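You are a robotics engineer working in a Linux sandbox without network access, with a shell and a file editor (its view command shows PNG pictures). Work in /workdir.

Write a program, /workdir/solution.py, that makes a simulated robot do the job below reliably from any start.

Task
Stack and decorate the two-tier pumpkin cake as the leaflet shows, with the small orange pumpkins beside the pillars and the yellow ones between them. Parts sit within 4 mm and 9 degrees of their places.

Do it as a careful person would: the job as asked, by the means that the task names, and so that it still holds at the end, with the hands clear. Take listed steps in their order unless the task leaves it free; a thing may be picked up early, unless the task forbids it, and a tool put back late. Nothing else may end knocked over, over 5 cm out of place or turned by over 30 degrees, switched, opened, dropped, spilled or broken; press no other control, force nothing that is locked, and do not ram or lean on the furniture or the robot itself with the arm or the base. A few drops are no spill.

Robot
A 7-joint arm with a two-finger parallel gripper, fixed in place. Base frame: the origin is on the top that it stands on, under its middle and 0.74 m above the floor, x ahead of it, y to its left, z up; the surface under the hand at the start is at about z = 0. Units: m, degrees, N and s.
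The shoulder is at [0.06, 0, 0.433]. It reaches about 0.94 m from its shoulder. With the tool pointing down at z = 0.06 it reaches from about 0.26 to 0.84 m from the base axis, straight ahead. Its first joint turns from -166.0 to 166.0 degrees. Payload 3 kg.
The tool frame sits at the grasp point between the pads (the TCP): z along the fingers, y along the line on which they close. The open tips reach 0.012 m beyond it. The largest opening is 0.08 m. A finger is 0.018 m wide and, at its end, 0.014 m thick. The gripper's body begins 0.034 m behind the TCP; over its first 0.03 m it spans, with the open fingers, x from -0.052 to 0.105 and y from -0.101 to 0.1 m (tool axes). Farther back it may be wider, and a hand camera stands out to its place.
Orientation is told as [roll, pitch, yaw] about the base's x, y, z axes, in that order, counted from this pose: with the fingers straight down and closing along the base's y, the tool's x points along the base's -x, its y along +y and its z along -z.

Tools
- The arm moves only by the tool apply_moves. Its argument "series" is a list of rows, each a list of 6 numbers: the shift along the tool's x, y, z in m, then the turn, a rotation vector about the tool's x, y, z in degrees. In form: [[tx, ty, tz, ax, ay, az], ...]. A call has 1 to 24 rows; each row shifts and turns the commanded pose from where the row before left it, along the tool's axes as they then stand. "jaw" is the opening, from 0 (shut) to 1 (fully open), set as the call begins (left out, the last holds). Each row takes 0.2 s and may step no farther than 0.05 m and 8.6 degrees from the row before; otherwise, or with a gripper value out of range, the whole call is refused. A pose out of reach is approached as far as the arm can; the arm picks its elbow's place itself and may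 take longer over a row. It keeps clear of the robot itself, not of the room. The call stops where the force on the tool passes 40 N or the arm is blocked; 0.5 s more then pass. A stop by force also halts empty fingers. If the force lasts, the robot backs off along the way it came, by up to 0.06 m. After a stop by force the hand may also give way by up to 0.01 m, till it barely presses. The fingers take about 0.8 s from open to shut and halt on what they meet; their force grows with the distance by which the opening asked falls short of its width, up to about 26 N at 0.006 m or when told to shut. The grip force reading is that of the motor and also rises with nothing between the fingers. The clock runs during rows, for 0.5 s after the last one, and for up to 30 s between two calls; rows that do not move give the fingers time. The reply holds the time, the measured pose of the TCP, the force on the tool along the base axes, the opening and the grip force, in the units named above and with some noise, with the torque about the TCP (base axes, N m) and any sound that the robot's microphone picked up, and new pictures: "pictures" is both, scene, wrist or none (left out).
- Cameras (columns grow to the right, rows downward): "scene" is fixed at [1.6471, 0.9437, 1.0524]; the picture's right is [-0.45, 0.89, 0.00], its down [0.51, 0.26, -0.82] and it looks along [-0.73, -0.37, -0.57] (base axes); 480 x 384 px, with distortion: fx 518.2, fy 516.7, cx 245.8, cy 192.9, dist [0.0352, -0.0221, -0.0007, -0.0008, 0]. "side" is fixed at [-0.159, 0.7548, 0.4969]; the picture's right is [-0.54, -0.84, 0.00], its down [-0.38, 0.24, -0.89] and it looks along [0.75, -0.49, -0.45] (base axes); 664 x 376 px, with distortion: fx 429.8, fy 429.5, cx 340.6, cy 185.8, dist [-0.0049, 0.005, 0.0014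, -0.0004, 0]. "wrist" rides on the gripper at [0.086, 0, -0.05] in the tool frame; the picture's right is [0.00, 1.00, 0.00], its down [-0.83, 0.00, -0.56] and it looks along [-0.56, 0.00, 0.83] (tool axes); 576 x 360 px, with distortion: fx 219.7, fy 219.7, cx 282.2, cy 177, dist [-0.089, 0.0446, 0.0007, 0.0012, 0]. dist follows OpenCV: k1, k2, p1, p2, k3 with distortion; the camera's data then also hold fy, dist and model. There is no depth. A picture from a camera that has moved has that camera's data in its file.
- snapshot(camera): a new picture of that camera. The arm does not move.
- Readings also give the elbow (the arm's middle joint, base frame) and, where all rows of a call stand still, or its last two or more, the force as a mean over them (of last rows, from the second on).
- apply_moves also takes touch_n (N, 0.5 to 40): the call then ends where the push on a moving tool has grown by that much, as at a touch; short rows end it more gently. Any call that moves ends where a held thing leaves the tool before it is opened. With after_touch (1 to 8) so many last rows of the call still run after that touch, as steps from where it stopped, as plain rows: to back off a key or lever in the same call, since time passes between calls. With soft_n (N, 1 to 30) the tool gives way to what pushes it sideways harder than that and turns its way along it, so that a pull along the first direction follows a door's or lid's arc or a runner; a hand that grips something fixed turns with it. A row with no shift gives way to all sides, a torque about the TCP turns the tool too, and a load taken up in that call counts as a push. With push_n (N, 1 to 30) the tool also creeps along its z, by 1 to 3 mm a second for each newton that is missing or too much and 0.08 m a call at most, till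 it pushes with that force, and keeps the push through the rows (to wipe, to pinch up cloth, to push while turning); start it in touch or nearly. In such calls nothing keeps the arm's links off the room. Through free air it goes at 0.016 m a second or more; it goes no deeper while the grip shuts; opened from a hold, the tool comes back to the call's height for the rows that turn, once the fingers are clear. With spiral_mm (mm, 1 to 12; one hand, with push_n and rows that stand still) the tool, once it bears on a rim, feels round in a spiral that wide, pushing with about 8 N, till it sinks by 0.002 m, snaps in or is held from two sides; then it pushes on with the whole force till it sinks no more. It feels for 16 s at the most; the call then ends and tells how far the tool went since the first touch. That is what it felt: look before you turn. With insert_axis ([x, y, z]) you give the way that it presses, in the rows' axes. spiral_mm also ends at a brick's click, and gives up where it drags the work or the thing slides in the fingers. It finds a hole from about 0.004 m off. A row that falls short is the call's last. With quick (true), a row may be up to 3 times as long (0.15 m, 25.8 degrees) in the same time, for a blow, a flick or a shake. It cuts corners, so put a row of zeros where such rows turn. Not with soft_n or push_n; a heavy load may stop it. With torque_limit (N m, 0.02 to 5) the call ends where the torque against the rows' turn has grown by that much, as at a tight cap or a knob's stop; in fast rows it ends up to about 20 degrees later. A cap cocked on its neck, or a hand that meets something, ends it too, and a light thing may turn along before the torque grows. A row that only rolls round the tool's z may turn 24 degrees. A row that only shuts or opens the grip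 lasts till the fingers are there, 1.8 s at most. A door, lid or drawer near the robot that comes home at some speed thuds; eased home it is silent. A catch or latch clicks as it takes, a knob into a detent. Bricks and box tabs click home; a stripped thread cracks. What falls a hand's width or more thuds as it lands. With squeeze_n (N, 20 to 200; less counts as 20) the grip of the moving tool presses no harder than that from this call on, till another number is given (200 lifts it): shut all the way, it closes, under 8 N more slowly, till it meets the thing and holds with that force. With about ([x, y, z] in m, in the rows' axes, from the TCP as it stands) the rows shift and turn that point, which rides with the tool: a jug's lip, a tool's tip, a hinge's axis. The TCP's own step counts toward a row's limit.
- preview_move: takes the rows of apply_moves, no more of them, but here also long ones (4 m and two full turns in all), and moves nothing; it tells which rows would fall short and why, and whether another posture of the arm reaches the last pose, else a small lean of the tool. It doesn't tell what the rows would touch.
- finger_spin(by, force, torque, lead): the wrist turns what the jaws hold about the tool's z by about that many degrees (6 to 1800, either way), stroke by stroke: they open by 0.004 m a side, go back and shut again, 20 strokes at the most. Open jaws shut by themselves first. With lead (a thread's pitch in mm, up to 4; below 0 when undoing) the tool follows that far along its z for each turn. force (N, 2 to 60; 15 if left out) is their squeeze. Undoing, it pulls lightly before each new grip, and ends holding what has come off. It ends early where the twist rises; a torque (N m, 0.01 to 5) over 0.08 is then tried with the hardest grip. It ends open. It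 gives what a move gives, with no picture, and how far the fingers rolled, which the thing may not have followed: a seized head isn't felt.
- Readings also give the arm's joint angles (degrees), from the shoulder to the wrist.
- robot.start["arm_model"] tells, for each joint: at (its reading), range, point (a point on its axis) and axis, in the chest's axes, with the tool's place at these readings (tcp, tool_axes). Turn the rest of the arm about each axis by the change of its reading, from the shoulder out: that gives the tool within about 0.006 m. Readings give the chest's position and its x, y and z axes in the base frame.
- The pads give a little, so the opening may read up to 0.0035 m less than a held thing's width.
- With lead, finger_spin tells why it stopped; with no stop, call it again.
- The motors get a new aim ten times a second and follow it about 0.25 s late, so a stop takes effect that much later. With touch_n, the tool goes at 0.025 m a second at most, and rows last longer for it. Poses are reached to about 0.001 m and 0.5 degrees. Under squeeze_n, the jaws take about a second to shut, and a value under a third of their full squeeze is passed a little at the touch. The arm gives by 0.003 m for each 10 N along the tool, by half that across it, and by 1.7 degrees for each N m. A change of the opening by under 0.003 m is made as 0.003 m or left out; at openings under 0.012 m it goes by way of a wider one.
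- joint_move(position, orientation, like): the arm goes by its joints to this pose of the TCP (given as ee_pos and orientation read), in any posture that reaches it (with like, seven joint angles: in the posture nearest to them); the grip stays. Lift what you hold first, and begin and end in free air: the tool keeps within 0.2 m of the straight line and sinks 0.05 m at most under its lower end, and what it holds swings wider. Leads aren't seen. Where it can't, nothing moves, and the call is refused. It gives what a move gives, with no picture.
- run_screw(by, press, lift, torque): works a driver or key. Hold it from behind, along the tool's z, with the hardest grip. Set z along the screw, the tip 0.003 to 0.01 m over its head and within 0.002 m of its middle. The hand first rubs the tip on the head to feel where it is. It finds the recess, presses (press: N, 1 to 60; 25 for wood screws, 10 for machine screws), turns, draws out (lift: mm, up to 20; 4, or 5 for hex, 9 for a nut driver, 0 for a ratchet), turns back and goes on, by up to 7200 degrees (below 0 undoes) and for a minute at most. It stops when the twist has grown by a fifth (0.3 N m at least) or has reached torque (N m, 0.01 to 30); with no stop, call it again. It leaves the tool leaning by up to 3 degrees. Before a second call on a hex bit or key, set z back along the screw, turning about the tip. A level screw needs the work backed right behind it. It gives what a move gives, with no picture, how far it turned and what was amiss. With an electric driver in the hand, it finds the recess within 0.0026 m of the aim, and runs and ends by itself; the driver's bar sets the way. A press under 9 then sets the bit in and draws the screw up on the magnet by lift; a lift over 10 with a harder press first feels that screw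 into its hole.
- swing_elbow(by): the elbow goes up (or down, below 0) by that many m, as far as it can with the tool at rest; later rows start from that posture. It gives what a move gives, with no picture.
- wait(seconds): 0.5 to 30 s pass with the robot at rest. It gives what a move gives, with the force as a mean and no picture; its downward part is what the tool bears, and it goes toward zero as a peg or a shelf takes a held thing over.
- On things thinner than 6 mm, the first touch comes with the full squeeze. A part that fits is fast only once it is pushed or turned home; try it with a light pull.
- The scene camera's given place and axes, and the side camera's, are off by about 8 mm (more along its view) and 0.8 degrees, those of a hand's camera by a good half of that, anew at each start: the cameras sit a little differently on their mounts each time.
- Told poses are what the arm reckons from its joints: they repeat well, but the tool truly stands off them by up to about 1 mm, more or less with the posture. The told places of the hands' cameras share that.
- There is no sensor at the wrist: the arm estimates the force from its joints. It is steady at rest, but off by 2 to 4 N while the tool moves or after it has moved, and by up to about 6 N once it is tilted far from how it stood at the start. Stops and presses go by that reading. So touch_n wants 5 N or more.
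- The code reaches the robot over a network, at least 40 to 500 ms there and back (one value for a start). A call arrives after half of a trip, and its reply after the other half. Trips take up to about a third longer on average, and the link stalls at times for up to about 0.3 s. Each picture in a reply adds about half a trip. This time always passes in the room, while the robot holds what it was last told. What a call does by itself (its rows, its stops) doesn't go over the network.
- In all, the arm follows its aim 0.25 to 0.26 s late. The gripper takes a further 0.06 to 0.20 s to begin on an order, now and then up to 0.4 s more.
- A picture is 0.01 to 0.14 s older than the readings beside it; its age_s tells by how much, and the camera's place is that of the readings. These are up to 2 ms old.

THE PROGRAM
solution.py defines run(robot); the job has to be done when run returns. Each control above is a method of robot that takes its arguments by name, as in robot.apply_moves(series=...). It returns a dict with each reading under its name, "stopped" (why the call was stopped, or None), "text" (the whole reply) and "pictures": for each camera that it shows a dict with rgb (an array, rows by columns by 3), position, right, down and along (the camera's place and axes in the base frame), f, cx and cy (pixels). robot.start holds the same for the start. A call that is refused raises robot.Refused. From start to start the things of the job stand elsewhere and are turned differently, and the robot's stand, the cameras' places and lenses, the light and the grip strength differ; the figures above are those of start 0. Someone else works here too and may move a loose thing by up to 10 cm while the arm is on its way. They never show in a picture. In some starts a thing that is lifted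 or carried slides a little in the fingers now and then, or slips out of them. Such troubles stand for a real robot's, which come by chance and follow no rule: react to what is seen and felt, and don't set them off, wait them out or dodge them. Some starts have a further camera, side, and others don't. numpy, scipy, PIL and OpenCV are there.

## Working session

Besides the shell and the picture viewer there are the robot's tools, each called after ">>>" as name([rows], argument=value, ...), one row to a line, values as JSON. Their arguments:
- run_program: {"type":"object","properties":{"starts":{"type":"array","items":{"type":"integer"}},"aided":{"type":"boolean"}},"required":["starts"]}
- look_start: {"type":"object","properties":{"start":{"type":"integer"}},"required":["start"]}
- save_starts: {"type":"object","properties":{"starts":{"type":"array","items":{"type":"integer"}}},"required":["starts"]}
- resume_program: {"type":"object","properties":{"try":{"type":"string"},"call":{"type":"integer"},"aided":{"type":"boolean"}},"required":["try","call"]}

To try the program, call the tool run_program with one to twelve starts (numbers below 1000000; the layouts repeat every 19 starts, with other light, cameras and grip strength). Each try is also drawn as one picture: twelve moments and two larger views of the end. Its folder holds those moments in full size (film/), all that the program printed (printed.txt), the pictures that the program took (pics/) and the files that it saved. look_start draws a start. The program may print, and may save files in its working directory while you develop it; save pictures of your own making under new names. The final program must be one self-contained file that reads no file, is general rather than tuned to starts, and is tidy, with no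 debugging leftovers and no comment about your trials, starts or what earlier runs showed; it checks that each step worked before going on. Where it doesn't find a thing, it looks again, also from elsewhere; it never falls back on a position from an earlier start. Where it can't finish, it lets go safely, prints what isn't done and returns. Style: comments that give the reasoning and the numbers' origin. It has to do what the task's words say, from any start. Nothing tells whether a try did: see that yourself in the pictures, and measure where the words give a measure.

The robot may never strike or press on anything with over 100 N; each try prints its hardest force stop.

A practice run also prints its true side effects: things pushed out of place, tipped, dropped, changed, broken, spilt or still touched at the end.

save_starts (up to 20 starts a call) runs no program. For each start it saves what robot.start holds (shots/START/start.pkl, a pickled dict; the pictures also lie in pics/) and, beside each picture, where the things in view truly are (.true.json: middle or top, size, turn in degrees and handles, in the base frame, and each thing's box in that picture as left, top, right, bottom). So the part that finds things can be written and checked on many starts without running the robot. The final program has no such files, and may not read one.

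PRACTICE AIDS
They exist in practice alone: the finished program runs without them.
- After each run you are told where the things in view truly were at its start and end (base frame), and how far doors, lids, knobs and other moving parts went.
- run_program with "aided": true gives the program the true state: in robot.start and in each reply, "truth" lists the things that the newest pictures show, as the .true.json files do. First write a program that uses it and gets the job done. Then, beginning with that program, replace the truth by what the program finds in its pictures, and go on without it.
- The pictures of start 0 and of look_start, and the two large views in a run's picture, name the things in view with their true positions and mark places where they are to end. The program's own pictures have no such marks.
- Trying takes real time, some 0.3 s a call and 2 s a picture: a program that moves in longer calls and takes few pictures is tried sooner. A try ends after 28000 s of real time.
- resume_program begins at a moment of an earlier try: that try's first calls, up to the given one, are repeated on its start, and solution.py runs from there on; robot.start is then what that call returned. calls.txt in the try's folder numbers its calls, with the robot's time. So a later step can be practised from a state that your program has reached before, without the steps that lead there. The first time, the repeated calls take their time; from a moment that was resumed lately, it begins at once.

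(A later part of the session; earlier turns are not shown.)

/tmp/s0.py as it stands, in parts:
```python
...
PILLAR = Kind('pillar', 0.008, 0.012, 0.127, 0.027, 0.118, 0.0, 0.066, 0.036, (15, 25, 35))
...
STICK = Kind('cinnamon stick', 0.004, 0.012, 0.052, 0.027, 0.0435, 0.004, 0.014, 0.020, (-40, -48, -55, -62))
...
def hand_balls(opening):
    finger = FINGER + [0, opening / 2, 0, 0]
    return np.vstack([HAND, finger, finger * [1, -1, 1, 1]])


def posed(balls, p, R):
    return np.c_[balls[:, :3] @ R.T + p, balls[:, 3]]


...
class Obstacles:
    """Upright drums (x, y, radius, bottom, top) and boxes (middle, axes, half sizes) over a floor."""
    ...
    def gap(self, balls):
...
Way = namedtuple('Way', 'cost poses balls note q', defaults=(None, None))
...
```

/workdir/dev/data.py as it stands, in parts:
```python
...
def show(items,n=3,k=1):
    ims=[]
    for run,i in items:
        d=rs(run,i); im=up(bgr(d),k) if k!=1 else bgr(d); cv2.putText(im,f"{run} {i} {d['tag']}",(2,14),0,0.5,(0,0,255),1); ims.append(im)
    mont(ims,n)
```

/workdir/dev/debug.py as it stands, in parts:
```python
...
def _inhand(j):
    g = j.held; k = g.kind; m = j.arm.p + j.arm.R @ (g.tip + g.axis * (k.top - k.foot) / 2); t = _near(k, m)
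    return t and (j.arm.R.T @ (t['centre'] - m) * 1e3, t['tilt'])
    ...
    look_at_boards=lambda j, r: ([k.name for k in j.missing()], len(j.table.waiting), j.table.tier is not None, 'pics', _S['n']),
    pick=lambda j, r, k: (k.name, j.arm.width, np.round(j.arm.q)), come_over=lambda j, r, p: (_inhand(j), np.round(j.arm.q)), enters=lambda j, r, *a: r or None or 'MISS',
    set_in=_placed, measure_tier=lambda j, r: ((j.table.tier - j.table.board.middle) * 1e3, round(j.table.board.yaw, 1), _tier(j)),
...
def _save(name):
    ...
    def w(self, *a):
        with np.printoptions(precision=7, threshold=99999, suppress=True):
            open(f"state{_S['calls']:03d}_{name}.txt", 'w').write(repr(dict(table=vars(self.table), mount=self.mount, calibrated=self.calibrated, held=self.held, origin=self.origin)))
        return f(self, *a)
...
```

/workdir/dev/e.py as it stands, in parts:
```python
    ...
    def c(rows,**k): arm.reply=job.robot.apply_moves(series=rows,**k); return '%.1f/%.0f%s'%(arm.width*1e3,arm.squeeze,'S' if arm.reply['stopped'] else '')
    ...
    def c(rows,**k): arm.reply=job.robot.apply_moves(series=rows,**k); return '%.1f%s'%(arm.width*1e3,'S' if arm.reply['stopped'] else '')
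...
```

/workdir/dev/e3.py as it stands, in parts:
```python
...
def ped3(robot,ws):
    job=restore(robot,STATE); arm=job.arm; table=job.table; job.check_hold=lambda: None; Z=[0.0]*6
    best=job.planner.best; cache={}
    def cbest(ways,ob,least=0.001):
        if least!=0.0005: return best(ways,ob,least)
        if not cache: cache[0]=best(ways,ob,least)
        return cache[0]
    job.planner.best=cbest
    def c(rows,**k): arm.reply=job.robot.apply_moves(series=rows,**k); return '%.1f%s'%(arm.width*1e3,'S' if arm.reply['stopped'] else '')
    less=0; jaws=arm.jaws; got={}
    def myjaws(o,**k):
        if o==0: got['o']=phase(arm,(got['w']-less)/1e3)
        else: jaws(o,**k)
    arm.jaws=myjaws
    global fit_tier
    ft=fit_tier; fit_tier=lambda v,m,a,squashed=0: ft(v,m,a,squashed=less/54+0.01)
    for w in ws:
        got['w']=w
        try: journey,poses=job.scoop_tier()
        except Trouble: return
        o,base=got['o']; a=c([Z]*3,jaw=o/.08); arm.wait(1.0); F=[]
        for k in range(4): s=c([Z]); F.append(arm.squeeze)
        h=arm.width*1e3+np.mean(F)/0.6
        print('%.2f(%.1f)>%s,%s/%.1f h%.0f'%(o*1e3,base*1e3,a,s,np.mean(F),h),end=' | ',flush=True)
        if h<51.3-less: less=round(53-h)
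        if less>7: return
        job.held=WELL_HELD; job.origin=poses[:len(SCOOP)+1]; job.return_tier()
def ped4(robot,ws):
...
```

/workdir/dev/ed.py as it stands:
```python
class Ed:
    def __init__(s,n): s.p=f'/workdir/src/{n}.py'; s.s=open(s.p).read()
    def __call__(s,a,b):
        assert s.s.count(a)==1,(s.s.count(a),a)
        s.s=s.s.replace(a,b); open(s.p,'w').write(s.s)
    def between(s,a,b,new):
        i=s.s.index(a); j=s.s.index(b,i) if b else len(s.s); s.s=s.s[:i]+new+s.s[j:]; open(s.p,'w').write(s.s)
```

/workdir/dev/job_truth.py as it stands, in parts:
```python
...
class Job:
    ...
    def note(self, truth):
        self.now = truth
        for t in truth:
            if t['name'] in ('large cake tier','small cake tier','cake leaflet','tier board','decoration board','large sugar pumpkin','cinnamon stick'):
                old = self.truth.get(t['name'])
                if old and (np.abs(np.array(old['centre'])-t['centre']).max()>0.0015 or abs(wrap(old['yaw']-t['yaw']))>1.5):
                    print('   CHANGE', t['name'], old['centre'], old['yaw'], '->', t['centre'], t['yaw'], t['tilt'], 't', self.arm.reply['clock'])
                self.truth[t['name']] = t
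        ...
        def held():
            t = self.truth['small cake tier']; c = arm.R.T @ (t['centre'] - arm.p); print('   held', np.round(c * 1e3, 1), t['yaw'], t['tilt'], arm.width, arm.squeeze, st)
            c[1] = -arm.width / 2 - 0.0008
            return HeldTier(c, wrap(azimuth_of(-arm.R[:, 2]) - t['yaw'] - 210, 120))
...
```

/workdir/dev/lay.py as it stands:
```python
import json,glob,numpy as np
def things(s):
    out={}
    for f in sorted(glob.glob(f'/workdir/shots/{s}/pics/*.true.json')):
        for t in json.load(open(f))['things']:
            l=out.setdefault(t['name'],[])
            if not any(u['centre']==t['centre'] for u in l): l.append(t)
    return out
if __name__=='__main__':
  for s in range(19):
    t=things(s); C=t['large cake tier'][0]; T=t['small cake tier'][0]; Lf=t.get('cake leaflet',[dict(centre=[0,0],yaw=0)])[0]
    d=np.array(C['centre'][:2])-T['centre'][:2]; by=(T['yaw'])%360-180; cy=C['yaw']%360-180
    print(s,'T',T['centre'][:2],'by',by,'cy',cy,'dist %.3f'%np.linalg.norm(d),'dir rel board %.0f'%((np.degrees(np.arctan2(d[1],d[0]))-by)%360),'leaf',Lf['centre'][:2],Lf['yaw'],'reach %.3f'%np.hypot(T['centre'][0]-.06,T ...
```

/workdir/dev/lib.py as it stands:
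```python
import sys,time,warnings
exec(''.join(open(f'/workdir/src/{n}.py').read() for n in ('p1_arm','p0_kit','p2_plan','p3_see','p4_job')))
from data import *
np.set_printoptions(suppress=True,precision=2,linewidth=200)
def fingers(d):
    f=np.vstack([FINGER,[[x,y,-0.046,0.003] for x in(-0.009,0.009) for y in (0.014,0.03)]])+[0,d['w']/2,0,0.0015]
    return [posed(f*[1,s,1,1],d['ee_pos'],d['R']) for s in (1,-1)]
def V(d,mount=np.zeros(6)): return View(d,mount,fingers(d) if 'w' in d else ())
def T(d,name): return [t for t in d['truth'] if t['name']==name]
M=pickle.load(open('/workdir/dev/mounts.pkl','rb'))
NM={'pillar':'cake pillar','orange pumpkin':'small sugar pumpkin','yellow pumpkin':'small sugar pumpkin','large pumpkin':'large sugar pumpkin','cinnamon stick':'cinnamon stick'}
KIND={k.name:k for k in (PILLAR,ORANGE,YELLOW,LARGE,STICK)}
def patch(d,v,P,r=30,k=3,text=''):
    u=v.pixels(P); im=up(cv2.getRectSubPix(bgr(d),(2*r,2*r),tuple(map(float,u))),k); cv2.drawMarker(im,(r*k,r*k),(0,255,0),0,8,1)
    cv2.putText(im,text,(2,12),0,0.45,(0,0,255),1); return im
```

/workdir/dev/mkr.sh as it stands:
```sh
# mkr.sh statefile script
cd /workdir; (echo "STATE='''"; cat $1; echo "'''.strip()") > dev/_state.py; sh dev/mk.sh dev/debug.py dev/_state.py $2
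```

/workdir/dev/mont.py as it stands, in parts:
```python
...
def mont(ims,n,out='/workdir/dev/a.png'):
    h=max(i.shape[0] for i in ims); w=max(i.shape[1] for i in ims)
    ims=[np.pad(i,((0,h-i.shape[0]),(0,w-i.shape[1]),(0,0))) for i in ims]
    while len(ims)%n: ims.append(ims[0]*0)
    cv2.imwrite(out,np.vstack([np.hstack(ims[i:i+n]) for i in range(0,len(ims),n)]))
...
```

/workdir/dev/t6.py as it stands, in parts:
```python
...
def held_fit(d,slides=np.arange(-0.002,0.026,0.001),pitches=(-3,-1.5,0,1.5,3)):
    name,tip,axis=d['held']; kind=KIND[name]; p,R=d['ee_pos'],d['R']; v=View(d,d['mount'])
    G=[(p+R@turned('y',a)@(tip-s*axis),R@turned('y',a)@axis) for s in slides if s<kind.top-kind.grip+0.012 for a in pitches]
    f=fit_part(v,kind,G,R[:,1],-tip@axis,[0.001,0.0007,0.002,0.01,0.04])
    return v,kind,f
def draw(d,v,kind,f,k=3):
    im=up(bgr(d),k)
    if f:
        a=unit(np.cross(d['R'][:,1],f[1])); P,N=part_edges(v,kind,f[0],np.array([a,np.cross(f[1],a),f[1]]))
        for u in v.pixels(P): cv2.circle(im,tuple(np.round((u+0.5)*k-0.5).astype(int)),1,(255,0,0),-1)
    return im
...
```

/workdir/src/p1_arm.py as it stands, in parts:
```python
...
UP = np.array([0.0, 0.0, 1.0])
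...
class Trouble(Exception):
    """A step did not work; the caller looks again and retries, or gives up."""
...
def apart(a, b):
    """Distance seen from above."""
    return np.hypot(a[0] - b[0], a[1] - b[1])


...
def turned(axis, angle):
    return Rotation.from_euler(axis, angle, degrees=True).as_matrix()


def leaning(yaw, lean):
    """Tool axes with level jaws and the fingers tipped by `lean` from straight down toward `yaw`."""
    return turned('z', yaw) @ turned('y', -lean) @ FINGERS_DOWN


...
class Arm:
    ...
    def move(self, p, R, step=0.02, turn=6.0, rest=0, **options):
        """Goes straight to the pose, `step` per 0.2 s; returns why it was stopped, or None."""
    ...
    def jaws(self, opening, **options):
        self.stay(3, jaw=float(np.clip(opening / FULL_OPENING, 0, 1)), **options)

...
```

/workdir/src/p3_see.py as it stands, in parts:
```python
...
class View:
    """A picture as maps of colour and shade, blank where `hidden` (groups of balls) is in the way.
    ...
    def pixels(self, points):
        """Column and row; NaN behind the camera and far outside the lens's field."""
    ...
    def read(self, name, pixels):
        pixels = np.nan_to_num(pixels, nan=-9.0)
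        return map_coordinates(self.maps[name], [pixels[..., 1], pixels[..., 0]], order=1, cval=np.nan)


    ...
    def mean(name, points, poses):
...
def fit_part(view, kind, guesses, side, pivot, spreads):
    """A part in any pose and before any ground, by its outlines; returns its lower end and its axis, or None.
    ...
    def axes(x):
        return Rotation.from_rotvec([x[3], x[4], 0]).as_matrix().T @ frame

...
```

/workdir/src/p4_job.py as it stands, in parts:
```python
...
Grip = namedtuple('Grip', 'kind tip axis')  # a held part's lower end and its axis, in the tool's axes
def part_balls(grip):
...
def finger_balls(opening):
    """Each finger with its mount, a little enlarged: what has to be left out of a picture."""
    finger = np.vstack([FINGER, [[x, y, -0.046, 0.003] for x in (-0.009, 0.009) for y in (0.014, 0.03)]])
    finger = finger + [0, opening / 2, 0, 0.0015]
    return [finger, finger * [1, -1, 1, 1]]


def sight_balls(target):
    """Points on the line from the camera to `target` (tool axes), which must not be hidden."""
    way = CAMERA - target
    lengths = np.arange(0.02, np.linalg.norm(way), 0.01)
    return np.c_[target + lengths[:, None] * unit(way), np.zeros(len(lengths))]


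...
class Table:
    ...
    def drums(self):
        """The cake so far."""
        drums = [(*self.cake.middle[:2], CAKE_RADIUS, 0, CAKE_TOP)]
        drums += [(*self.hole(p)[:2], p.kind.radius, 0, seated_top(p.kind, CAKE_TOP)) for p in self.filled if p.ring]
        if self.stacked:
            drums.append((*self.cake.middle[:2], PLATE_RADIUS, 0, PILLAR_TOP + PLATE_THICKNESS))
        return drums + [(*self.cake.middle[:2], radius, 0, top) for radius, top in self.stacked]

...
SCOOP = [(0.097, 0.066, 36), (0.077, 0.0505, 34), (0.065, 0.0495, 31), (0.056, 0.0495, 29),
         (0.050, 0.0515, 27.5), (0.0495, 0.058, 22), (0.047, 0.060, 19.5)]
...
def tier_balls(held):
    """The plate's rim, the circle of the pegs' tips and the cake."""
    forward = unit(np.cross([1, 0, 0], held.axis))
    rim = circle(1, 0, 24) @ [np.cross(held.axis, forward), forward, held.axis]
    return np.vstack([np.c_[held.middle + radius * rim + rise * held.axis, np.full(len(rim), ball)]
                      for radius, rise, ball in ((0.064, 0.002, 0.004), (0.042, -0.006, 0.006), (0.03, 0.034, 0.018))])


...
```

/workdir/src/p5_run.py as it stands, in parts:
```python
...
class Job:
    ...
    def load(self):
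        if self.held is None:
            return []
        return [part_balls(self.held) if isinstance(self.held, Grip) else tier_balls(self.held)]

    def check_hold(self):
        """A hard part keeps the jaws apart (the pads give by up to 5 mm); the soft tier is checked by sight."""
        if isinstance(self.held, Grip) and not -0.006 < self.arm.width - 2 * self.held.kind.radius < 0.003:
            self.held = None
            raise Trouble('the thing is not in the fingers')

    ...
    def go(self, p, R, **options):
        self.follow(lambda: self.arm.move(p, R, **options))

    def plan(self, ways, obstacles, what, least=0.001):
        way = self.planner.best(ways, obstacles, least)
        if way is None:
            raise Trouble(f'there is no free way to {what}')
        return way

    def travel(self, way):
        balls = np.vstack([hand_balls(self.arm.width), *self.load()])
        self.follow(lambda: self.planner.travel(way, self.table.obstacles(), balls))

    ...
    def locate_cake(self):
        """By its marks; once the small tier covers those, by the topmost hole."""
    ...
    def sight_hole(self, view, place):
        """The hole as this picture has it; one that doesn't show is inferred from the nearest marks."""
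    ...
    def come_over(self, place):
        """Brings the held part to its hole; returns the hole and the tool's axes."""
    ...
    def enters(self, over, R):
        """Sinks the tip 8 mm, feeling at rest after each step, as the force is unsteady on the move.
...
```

```bash
cd /workdir/dev; cat > t7.py <<'E'
from t6 import *
ims=[]
for i in (8,11,14,21):
    d=rs('165_start27',i); v,kind,f=held_fit(d); name,tip,axis=d['held']; p,R=d['ee_pos'],d['R']; a0=R@axis; fr=np.array([np.cross(R[:,1],a0),R[:,1],a0])
    print(fr@(f[0]-p-R@tip)*1e3,np.degrees(fr@f[1])[:2],T(d,'large cake tier')[0]['centre'])
    im=draw(d,v,kind,f,5); c=v.pixels(p+R@tip); x=int(c[0]*5); ims.append(im[450:1650,x-170:x+170])
mont(ims,4)
E
python t7.py
```

```text
[ 0.42  0.95 -0.81] [ 0.34 -0.33] [0.465, 0.255, 0.039]
[-0.01  0.95 -0.71] [ 0.57 -0.45] [0.465, 0.255, 0.039]
[1.82 3.17 0.24] [-1.73 -1.46] [0.465, 0.255, 0.039]
[ 3.34  2.21 -0.27] [-1.87 -0.88] [0.465, 0.255, 0.039]
```

View /workdir/dev/a.png

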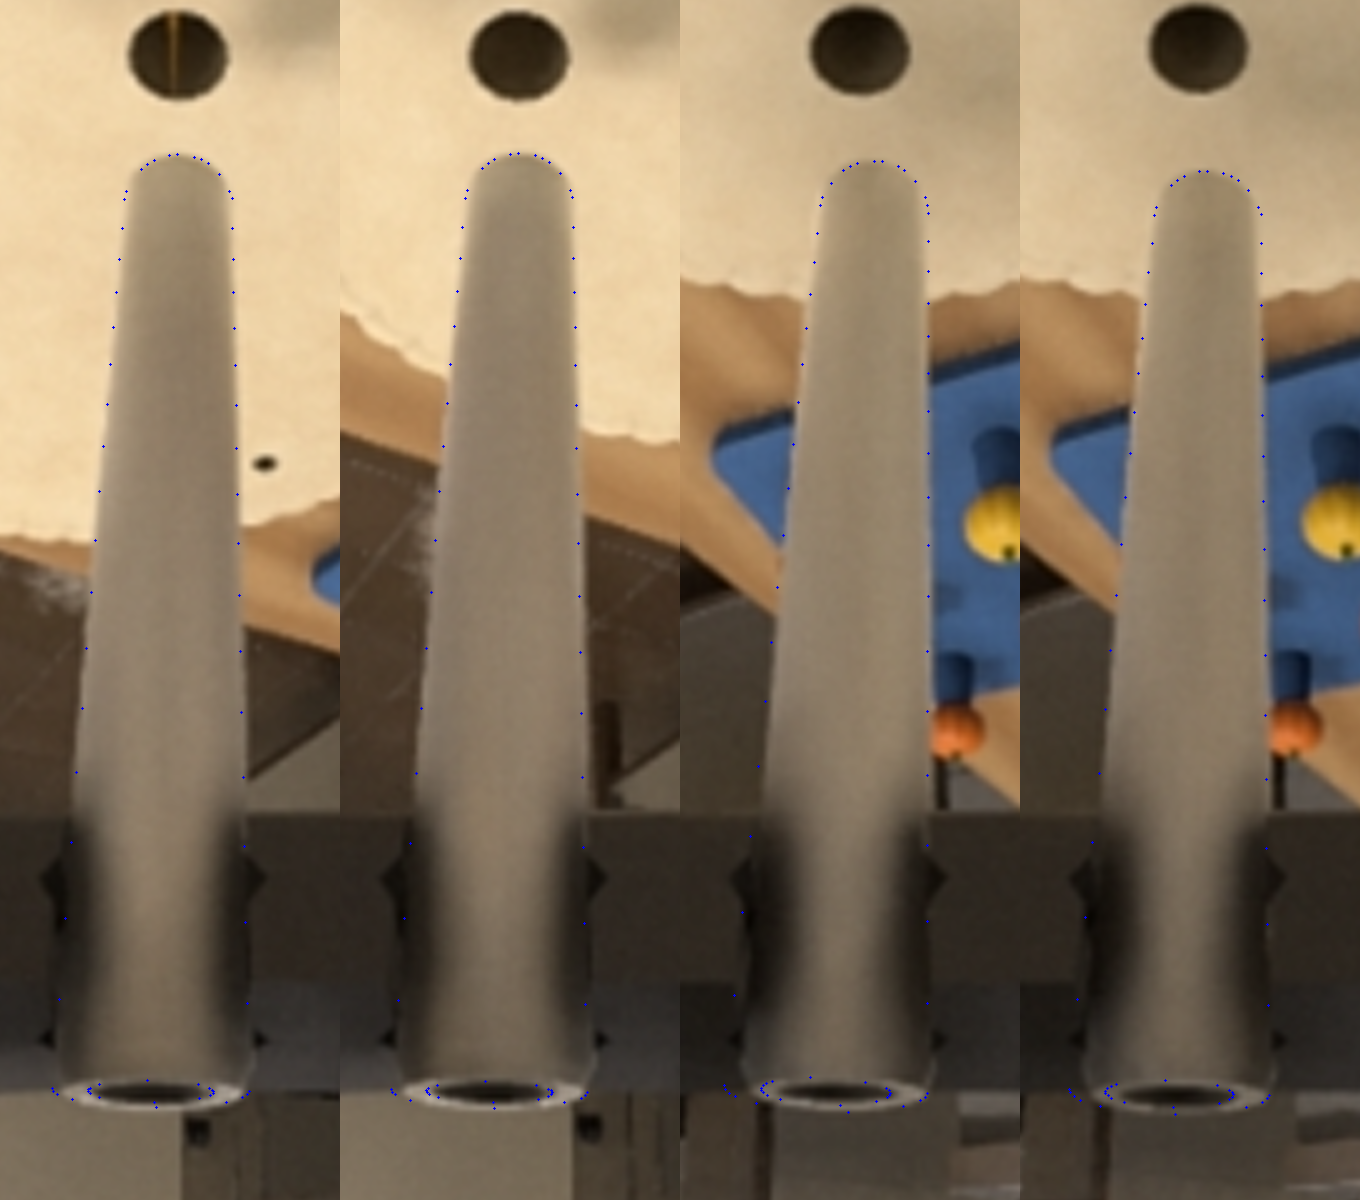

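```bash
cd /workdir/dev; cat t5.py | head -30; cat > x.py <<'E'
from ed import *
k=Ed('p0_kit')
k('''# The grip is as high as still holds well, so that the finger tips stay off the icing. Leans: pillars''','''# The grip is deep, with pad to spare if the part slides in it. Leans: pillars''')
k("0.027, 0.118, 0.0,","0.027, 0.113, 0.0,")
k("0.034, 0.0505, 0.0,","0.034, 0.046, 0.0,")
k("0.034, 0.056, 0.0,","0.034, 0.052, 0.0,")
a=Ed('p3_see')
a('''    `guesses`: (lower end, axis), about two pixels apart. It may be off each by `spreads`: across,
    toward `side` and along its axis, and turned about the first two (rad) at the height `pivot`.''','''    `guesses`: (lower end, axis), about two pixels apart, the likeliest first. It may be off each by
    `spreads`: across, toward `side`, along its axis, and turned (rad) about the first two at `pivot`.''')
a('''ranked.append((np.tanh(falls / 2).mean(), tip, frame, *edges))''','''ranked.append((np.tanh(falls / 2).mean(), tip, frame, *edges))''')
a('''in sorted(ranked, key=lambda entry: -entry[0])[:3]:''','''in ranked[:1] + sorted(ranked[1:], key=lambda entry: -entry[0])[:3]:''')
a('''            best, least = (end, ahead - end), share
    fit_part.share = least
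''','''            best, least = (end, ahead - end), share + 0.03
''')
b=Ed('p4_job')
b.between('def set_ways(grip, hole):','# The small tier is wider','''def upright(grip, yaw):
    """The tool's axes with which the held part stands upright."""
    return leaning(yaw, np.degrees(np.arctan2(-grip.axis[0], -grip.axis[2])))


def sinking(grip, over, R, top):
    """How deep the part is pushed in from the pose `over`. The fit is loose, so it settles the rest by itself.

    The hand stays 2.5 mm off the drum `top`, and the part 3.5 mm off the bottom of its hole.
    """
    return min(grip.kind.sunk - 0.0035, top.gap(posed(hand_balls(grip.kind.opening), over, R)) - 0.0025)


def set_ways(grip, hole, top):
    """Look from a little way out, come over the hole, sink the part by half at least, open."""
    kind = grip.kind
    holding, spread = np.vstack([hand_balls(2 * kind.radius), part_balls(grip)]), hand_balls(kind.opening - 0.004)
    for yaw in range(0, 360, 10):
        R = upright(grip, yaw)
        over = hole - R @ grip.tip
        depth = sinking(grip, over, R, top)
        look = over + 0.008 * UP + (0.03 * UP if kind is PILLAR else -0.05 * R[:, 2])   # the part mustn't hide the hole
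        poses = [look, over + 0.008 * UP, over - depth * UP]
        balls = [np.vstack([holding, sight_balls(R.T @ (hole - look))]), holding, spread]
        if depth > kind.sunk / 2:
            yield Way(1 - depth / kind.sunk, [(p, R) for p in poses], balls, yaw)


''')
b('''    def obstacles(self, skip''','''    def top(self, hole):
        """What that hole is in."""
        return Obstacles([drum for drum in self.drums() if drum[4] == hole[2]])

    def obstacles(self, skip''')
c=Ed('p5_run')
c.between('    def sight_hole(self','    def sight_hole(self','''    def sight_held_part(self):
        """Measures the part in the grip, where it may have slid or turned; returns a view of what lies beyond it."""
        arm, picture = self.arm, self.arm.picture()
        self.check_hold()
        kind, tip, axis = self.held
        # The stick is seen end on, so a slide doesn't show.
        slides = np.arange(-0.002, kind.top - kind.grip + 0.012, 0.001) if kind is not STICK else [0.0]
        pitches = np.degrees(0.003 / (kind.top - kind.foot)) * np.arange(-4, 5)
        guesses = [(arm.p + arm.R @ turned('y', pitch) @ (tip - slide * axis), arm.R @ turned('y', pitch) @ axis)
                   for slide, pitch in [(0.0, 0.0), *itertools.product(slides, pitches)]]
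        fit = fit_part(View(picture, self.mount), kind, guesses, arm.R[:, 1], -tip @ axis, [0.001, 0.0007, 0.002, 0.01, 0.04])
        if fit:
            self.held = Grip(kind, arm.R.T @ (fit[0] - arm.p), arm.R.T @ fit[1])
        return self.past_the_hand(picture)

''')
c('''        picture, arm = self.arm.picture(), self.arm
        self.check_hold()
        carried = finger_balls(arm.width) + self.load()
        return View(picture, self.mount, [posed(balls, arm.p, arm.R) for balls in carried] + list(hidden))
''','''        picture = self.arm.picture()
        self.check_hold()
        return self.past_the_hand(picture, hidden)
''')
c('''    def view(self, hidden=()):''','''    def past_the_hand(self, picture, hidden=()):
        carried = finger_balls(self.arm.width) + self.load()
        return View(picture, self.mount, [posed(balls, self.arm.p, self.arm.R) for balls in carried] + list(hidden))

    def view(self, hidden=()):''')
c('''        fingers = [posed(balls, arm.p, arm.R) for balls in finger_balls(arm.width)]
        view = View(picture, self.mount, fingers)
''','''        view = View(picture, self.mount, [posed(balls, arm.p, arm.R) for balls in finger_balls(arm.width)])
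''')
c('''return View(picture, self.mount, fingers + [posed(tier_balls(self.held), arm.p, arm.R)])''','''return self.past_the_hand(picture)''')
c.between('    def come_over(self','    def enters(','''    def come_over(self, place):
        """Brings the held part to its hole; returns the hole and the tool's axes.

        Part and hole are measured in one picture, so that the camera's errors are the same for both.
        """
        table, confirmed = self.table, False
        for _ in range(4):
            expected, planned = table.hole(place), self.held
            ways = set_ways(planned, expected, table.top(expected))
            way = self.plan(ways, table.obstacles(sink=expected[2]), 'the hole')
            self.travel(way)
            hole = self.sight_hole(self.sight_held_part(), place)
            if planned.axis @ self.held.axis < np.cos(np.radians(4)):
                continue        # the hand has to lean otherwise, and needs room for that
            if hole is not None or confirmed:
                return expected if hole is None else hole, upright(self.held, way.note)
            self.locate_cake()
            confirmed = apart(table.hole(place), expected) < 0.003
        raise Trouble('the hole was not found')

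''')
c('''        A tip beside the hole meets about 1.5 N for each mm, so these steps end under the 7 N that dent.''','''        A tip beside the hole meets 1.5 to 3 N for each mm, so these steps end under the 7 N that dent.''')
c('''for depth in (0.001, 0.0022, 0.0036, 0.0055, 0.008):''','''for depth in (-0.0003, 0.001, 0.0023, 0.0037, 0.0055, 0.008):''')
c.between('        # The fit is loose, so the part settles','        self.held = None\n        arm.jaws(kind.opening - 0.004','''        depth = sinking(self.held, over, R, table.top(table.hole(place)))
        arm.move(over - depth * UP, R, step=0.005, touch_n=6)
        self.check_hold()
        if over[2] - arm.p[2] < depth - 0.006:
            self.go(over + 0.008 * UP, R, step=0.005)
            raise Trouble(f'the {kind.name} stuck in its hole')
''')
c('''        self.held, self.origin = way.note, poses
''','''        self.held, self.origin = way.note, way._replace(poses=poses)
''')
c('''        poses, kind = self.origin, self.held.kind
''','''        kind, slid = self.held.kind, self.held.tip - self.origin.note.tip
        poses = [(p - R @ slid, R) for p, R in self.origin.poses]
''')
c('''        self.origin = []        # the poses by which the held thing was taken, up to the last one passed''','''        self.origin = None      # the Way by which the held thing was taken, up to the last pose passed''')
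c('''WELL_HELD._replace(offset=journey.offset), poses[:len(SCOOP) + 1]''','''WELL_HELD._replace(offset=journey.offset), Way(0.0, poses[:len(SCOOP) + 1], None)''')
c('''self.origin.append(pose)''','''self.origin.poses.append(pose)''')
c('''arm, poses = self.arm, self.origin
''','''arm, poses = self.arm, self.origin.poses
''')
E
python x.py; sed -i 's/held=self.held, origin=self.origin)/held=self.held, origin=self.origin and self.origin._replace(balls=None), strength=self.strength)/' debug.py; sed -i 's/job.origin=poses\[:len(SCOOP)+1\]/job.origin=Way(0,poses[:len(SCOOP)+1],None)/' e3.py
python - <<'E'
s=open('debug.py').read()
s=s.replace("come_over=lambda j, r, p: (_inhand(j), np.round(j.arm.q))","come_over=lambda j, r, p: (_inhand(j), 'slid', (j.held.tip - j.origin.note.tip) * 1e3, (j.held.axis - j.origin.note.axis) * 57.3)")
open('debug.py','w').write(s)
E
```

```text
import sys,time; sys.path.insert(0,'/workdir/dev')
from w import *
for s in map(int,sys.argv[1:]):
    w,pl=world(s); ob=w.obstacles(skip=w.board.middle,floor=-0.01)
    way=pl.best(tier_ways(w.board,w.cake),ob,0.0005)
    az=way.note.azimuth; goal=w.board.middle+OVERHANG*heading(az); ob=w.obstacles(); o=[]
    for d in (0,30,-30,90,180,270):
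        pw=pl.best(push_ways(goal-0.008*heading(az+d),goal),ob)
        if pw is None: o.append('none'); continue
        R=pw.poses[0][1]; o.append('l%.0f s%.0f c%.1f'%(np.degrees(np.arcsin(R[2,0])),wrap(azimuth_of(R[:,1])-90-az-d,180),pw.cost))
    print(s,'%.0f %.0f'%(wrap(az-w.board.yaw),az%360),' | '.join(o),flush=True)
```

```bash
cd /workdir; wc -l src/*.py; cat dev/mk.sh; cat dev/sum.sh; cat dev/w.py
```

```text
   51 src/p0_kit.py
  209 src/p1_arm.py
  175 src/p2_plan.py
  508 src/p3_see.py
  259 src/p4_job.py
  513 src/p5_run.py
 1715 total
cd /workdir; cat src/p1_arm.py src/p0_kit.py src/p2_plan.py src/p3_see.py src/p4_job.py src/p5_run.py "$@" > solution.py; python -m py_compile solution.py
# sum.sh run : the tier's closing and the troubles of each start
cd /workdir/runs; for d in $1_*; do echo "== $d"; awk '/jaw 0.04[0-9]4|jaw 0.04[0-9]5/{f=1;n=0} f{printf "%s%.1f/%s%s ", ($4=="jaw"?"["$5"]":""), ($4=="jaw"?$16:$14)*1000, ($4=="jaw"?$17:$15), (/stopped/?"S":""); if(++n>26||/jaw 0.08/){print ""; f=0}}' $d/all.txt; grep "sight_held" $d/log.txt | sed 's/.*tier \[ *\([^]]*\)\] \[ *\([^]]*\)\].*/(\1;\2)/' | tr -s ' \n' ' '; echo; grep "TROUBLE\|CHANGE\|SOUND" $d/log.txt | cut -c1-150; done
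import sys; sys.path.insert(0,'/workdir/dev')
from lib import *
from lay import things
class Rb: pass
def world(s,done=True):
    t=things(s); rb=Rb(); rb.start=start(s); arm=Arm(rb); pl=Planner(arm); w=Table()
    C=t.get('large cake tier',[dict(centre=[0.474,-0.184,0],yaw=135)])[0]; cy=C['yaw']-180
    w.cake=Disc(at_height(C['centre'],0),wrap(cy+30)); T=t['small cake tier'][0]; w.tier=at_height(T['centre'],0); w.board=Pose(w.tier,wrap(T['yaw']-90))
    for n,k in (('cake pillar',PILLAR),('small sugar pumpkin',ORANGE)): w.holders+=[(k,at_height(u['centre'],0)) for u in t[n]]
    for n,k in (('large sugar pumpkin',LARGE),('cinnamon stick',STICK)): w.waiting+=[(k,at_height(u['centre'],0)) for u in t[n]]
    w.filled=set(PLACES)
    L=t.get('cake leaflet',[dict(centre=w.cake.middle+0.28*heading(cy-90),yaw=cy+180)])[0]; yaw=L['yaw']+90
    w.leaflet=Pose(at_height(L['centre'],0)-0.078*heading(yaw),yaw)
    return w,pl
def state(f,s):
    rb=Rb(); rb.start=start(s); pl=Planner(Arm(rb)); d=eval(open(f).read(),dict(globals(),array=np.array)); w=Table(); vars(w).update(d['table']); return w,pl
def why(ob,balls):
    best=(9,)
    for i in range(len(ob.drums)):
        o=Obstacles(floor=-9); o.drums=ob.drums[i:i+1]; o.boxes=[]; g=o.gap(balls)
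        if g<best[0]: best=(g,'r%.0f'%(ob.drums[i][2]*1e3),o)
    for i in range(len(ob.boxes)):
        o=Obstacles(floor=-9); o.boxes=ob.boxes[i:i+1]; g=o.gap(balls)
        if g<best[0]: best=(g,'box',o)
    g=(balls[:,2]-balls[:,3]).min()-ob.floor
    return '%3.0f%-4s'%(best[0]*1e3,best[1])+'f%3.0f'%(g*1e3)
```

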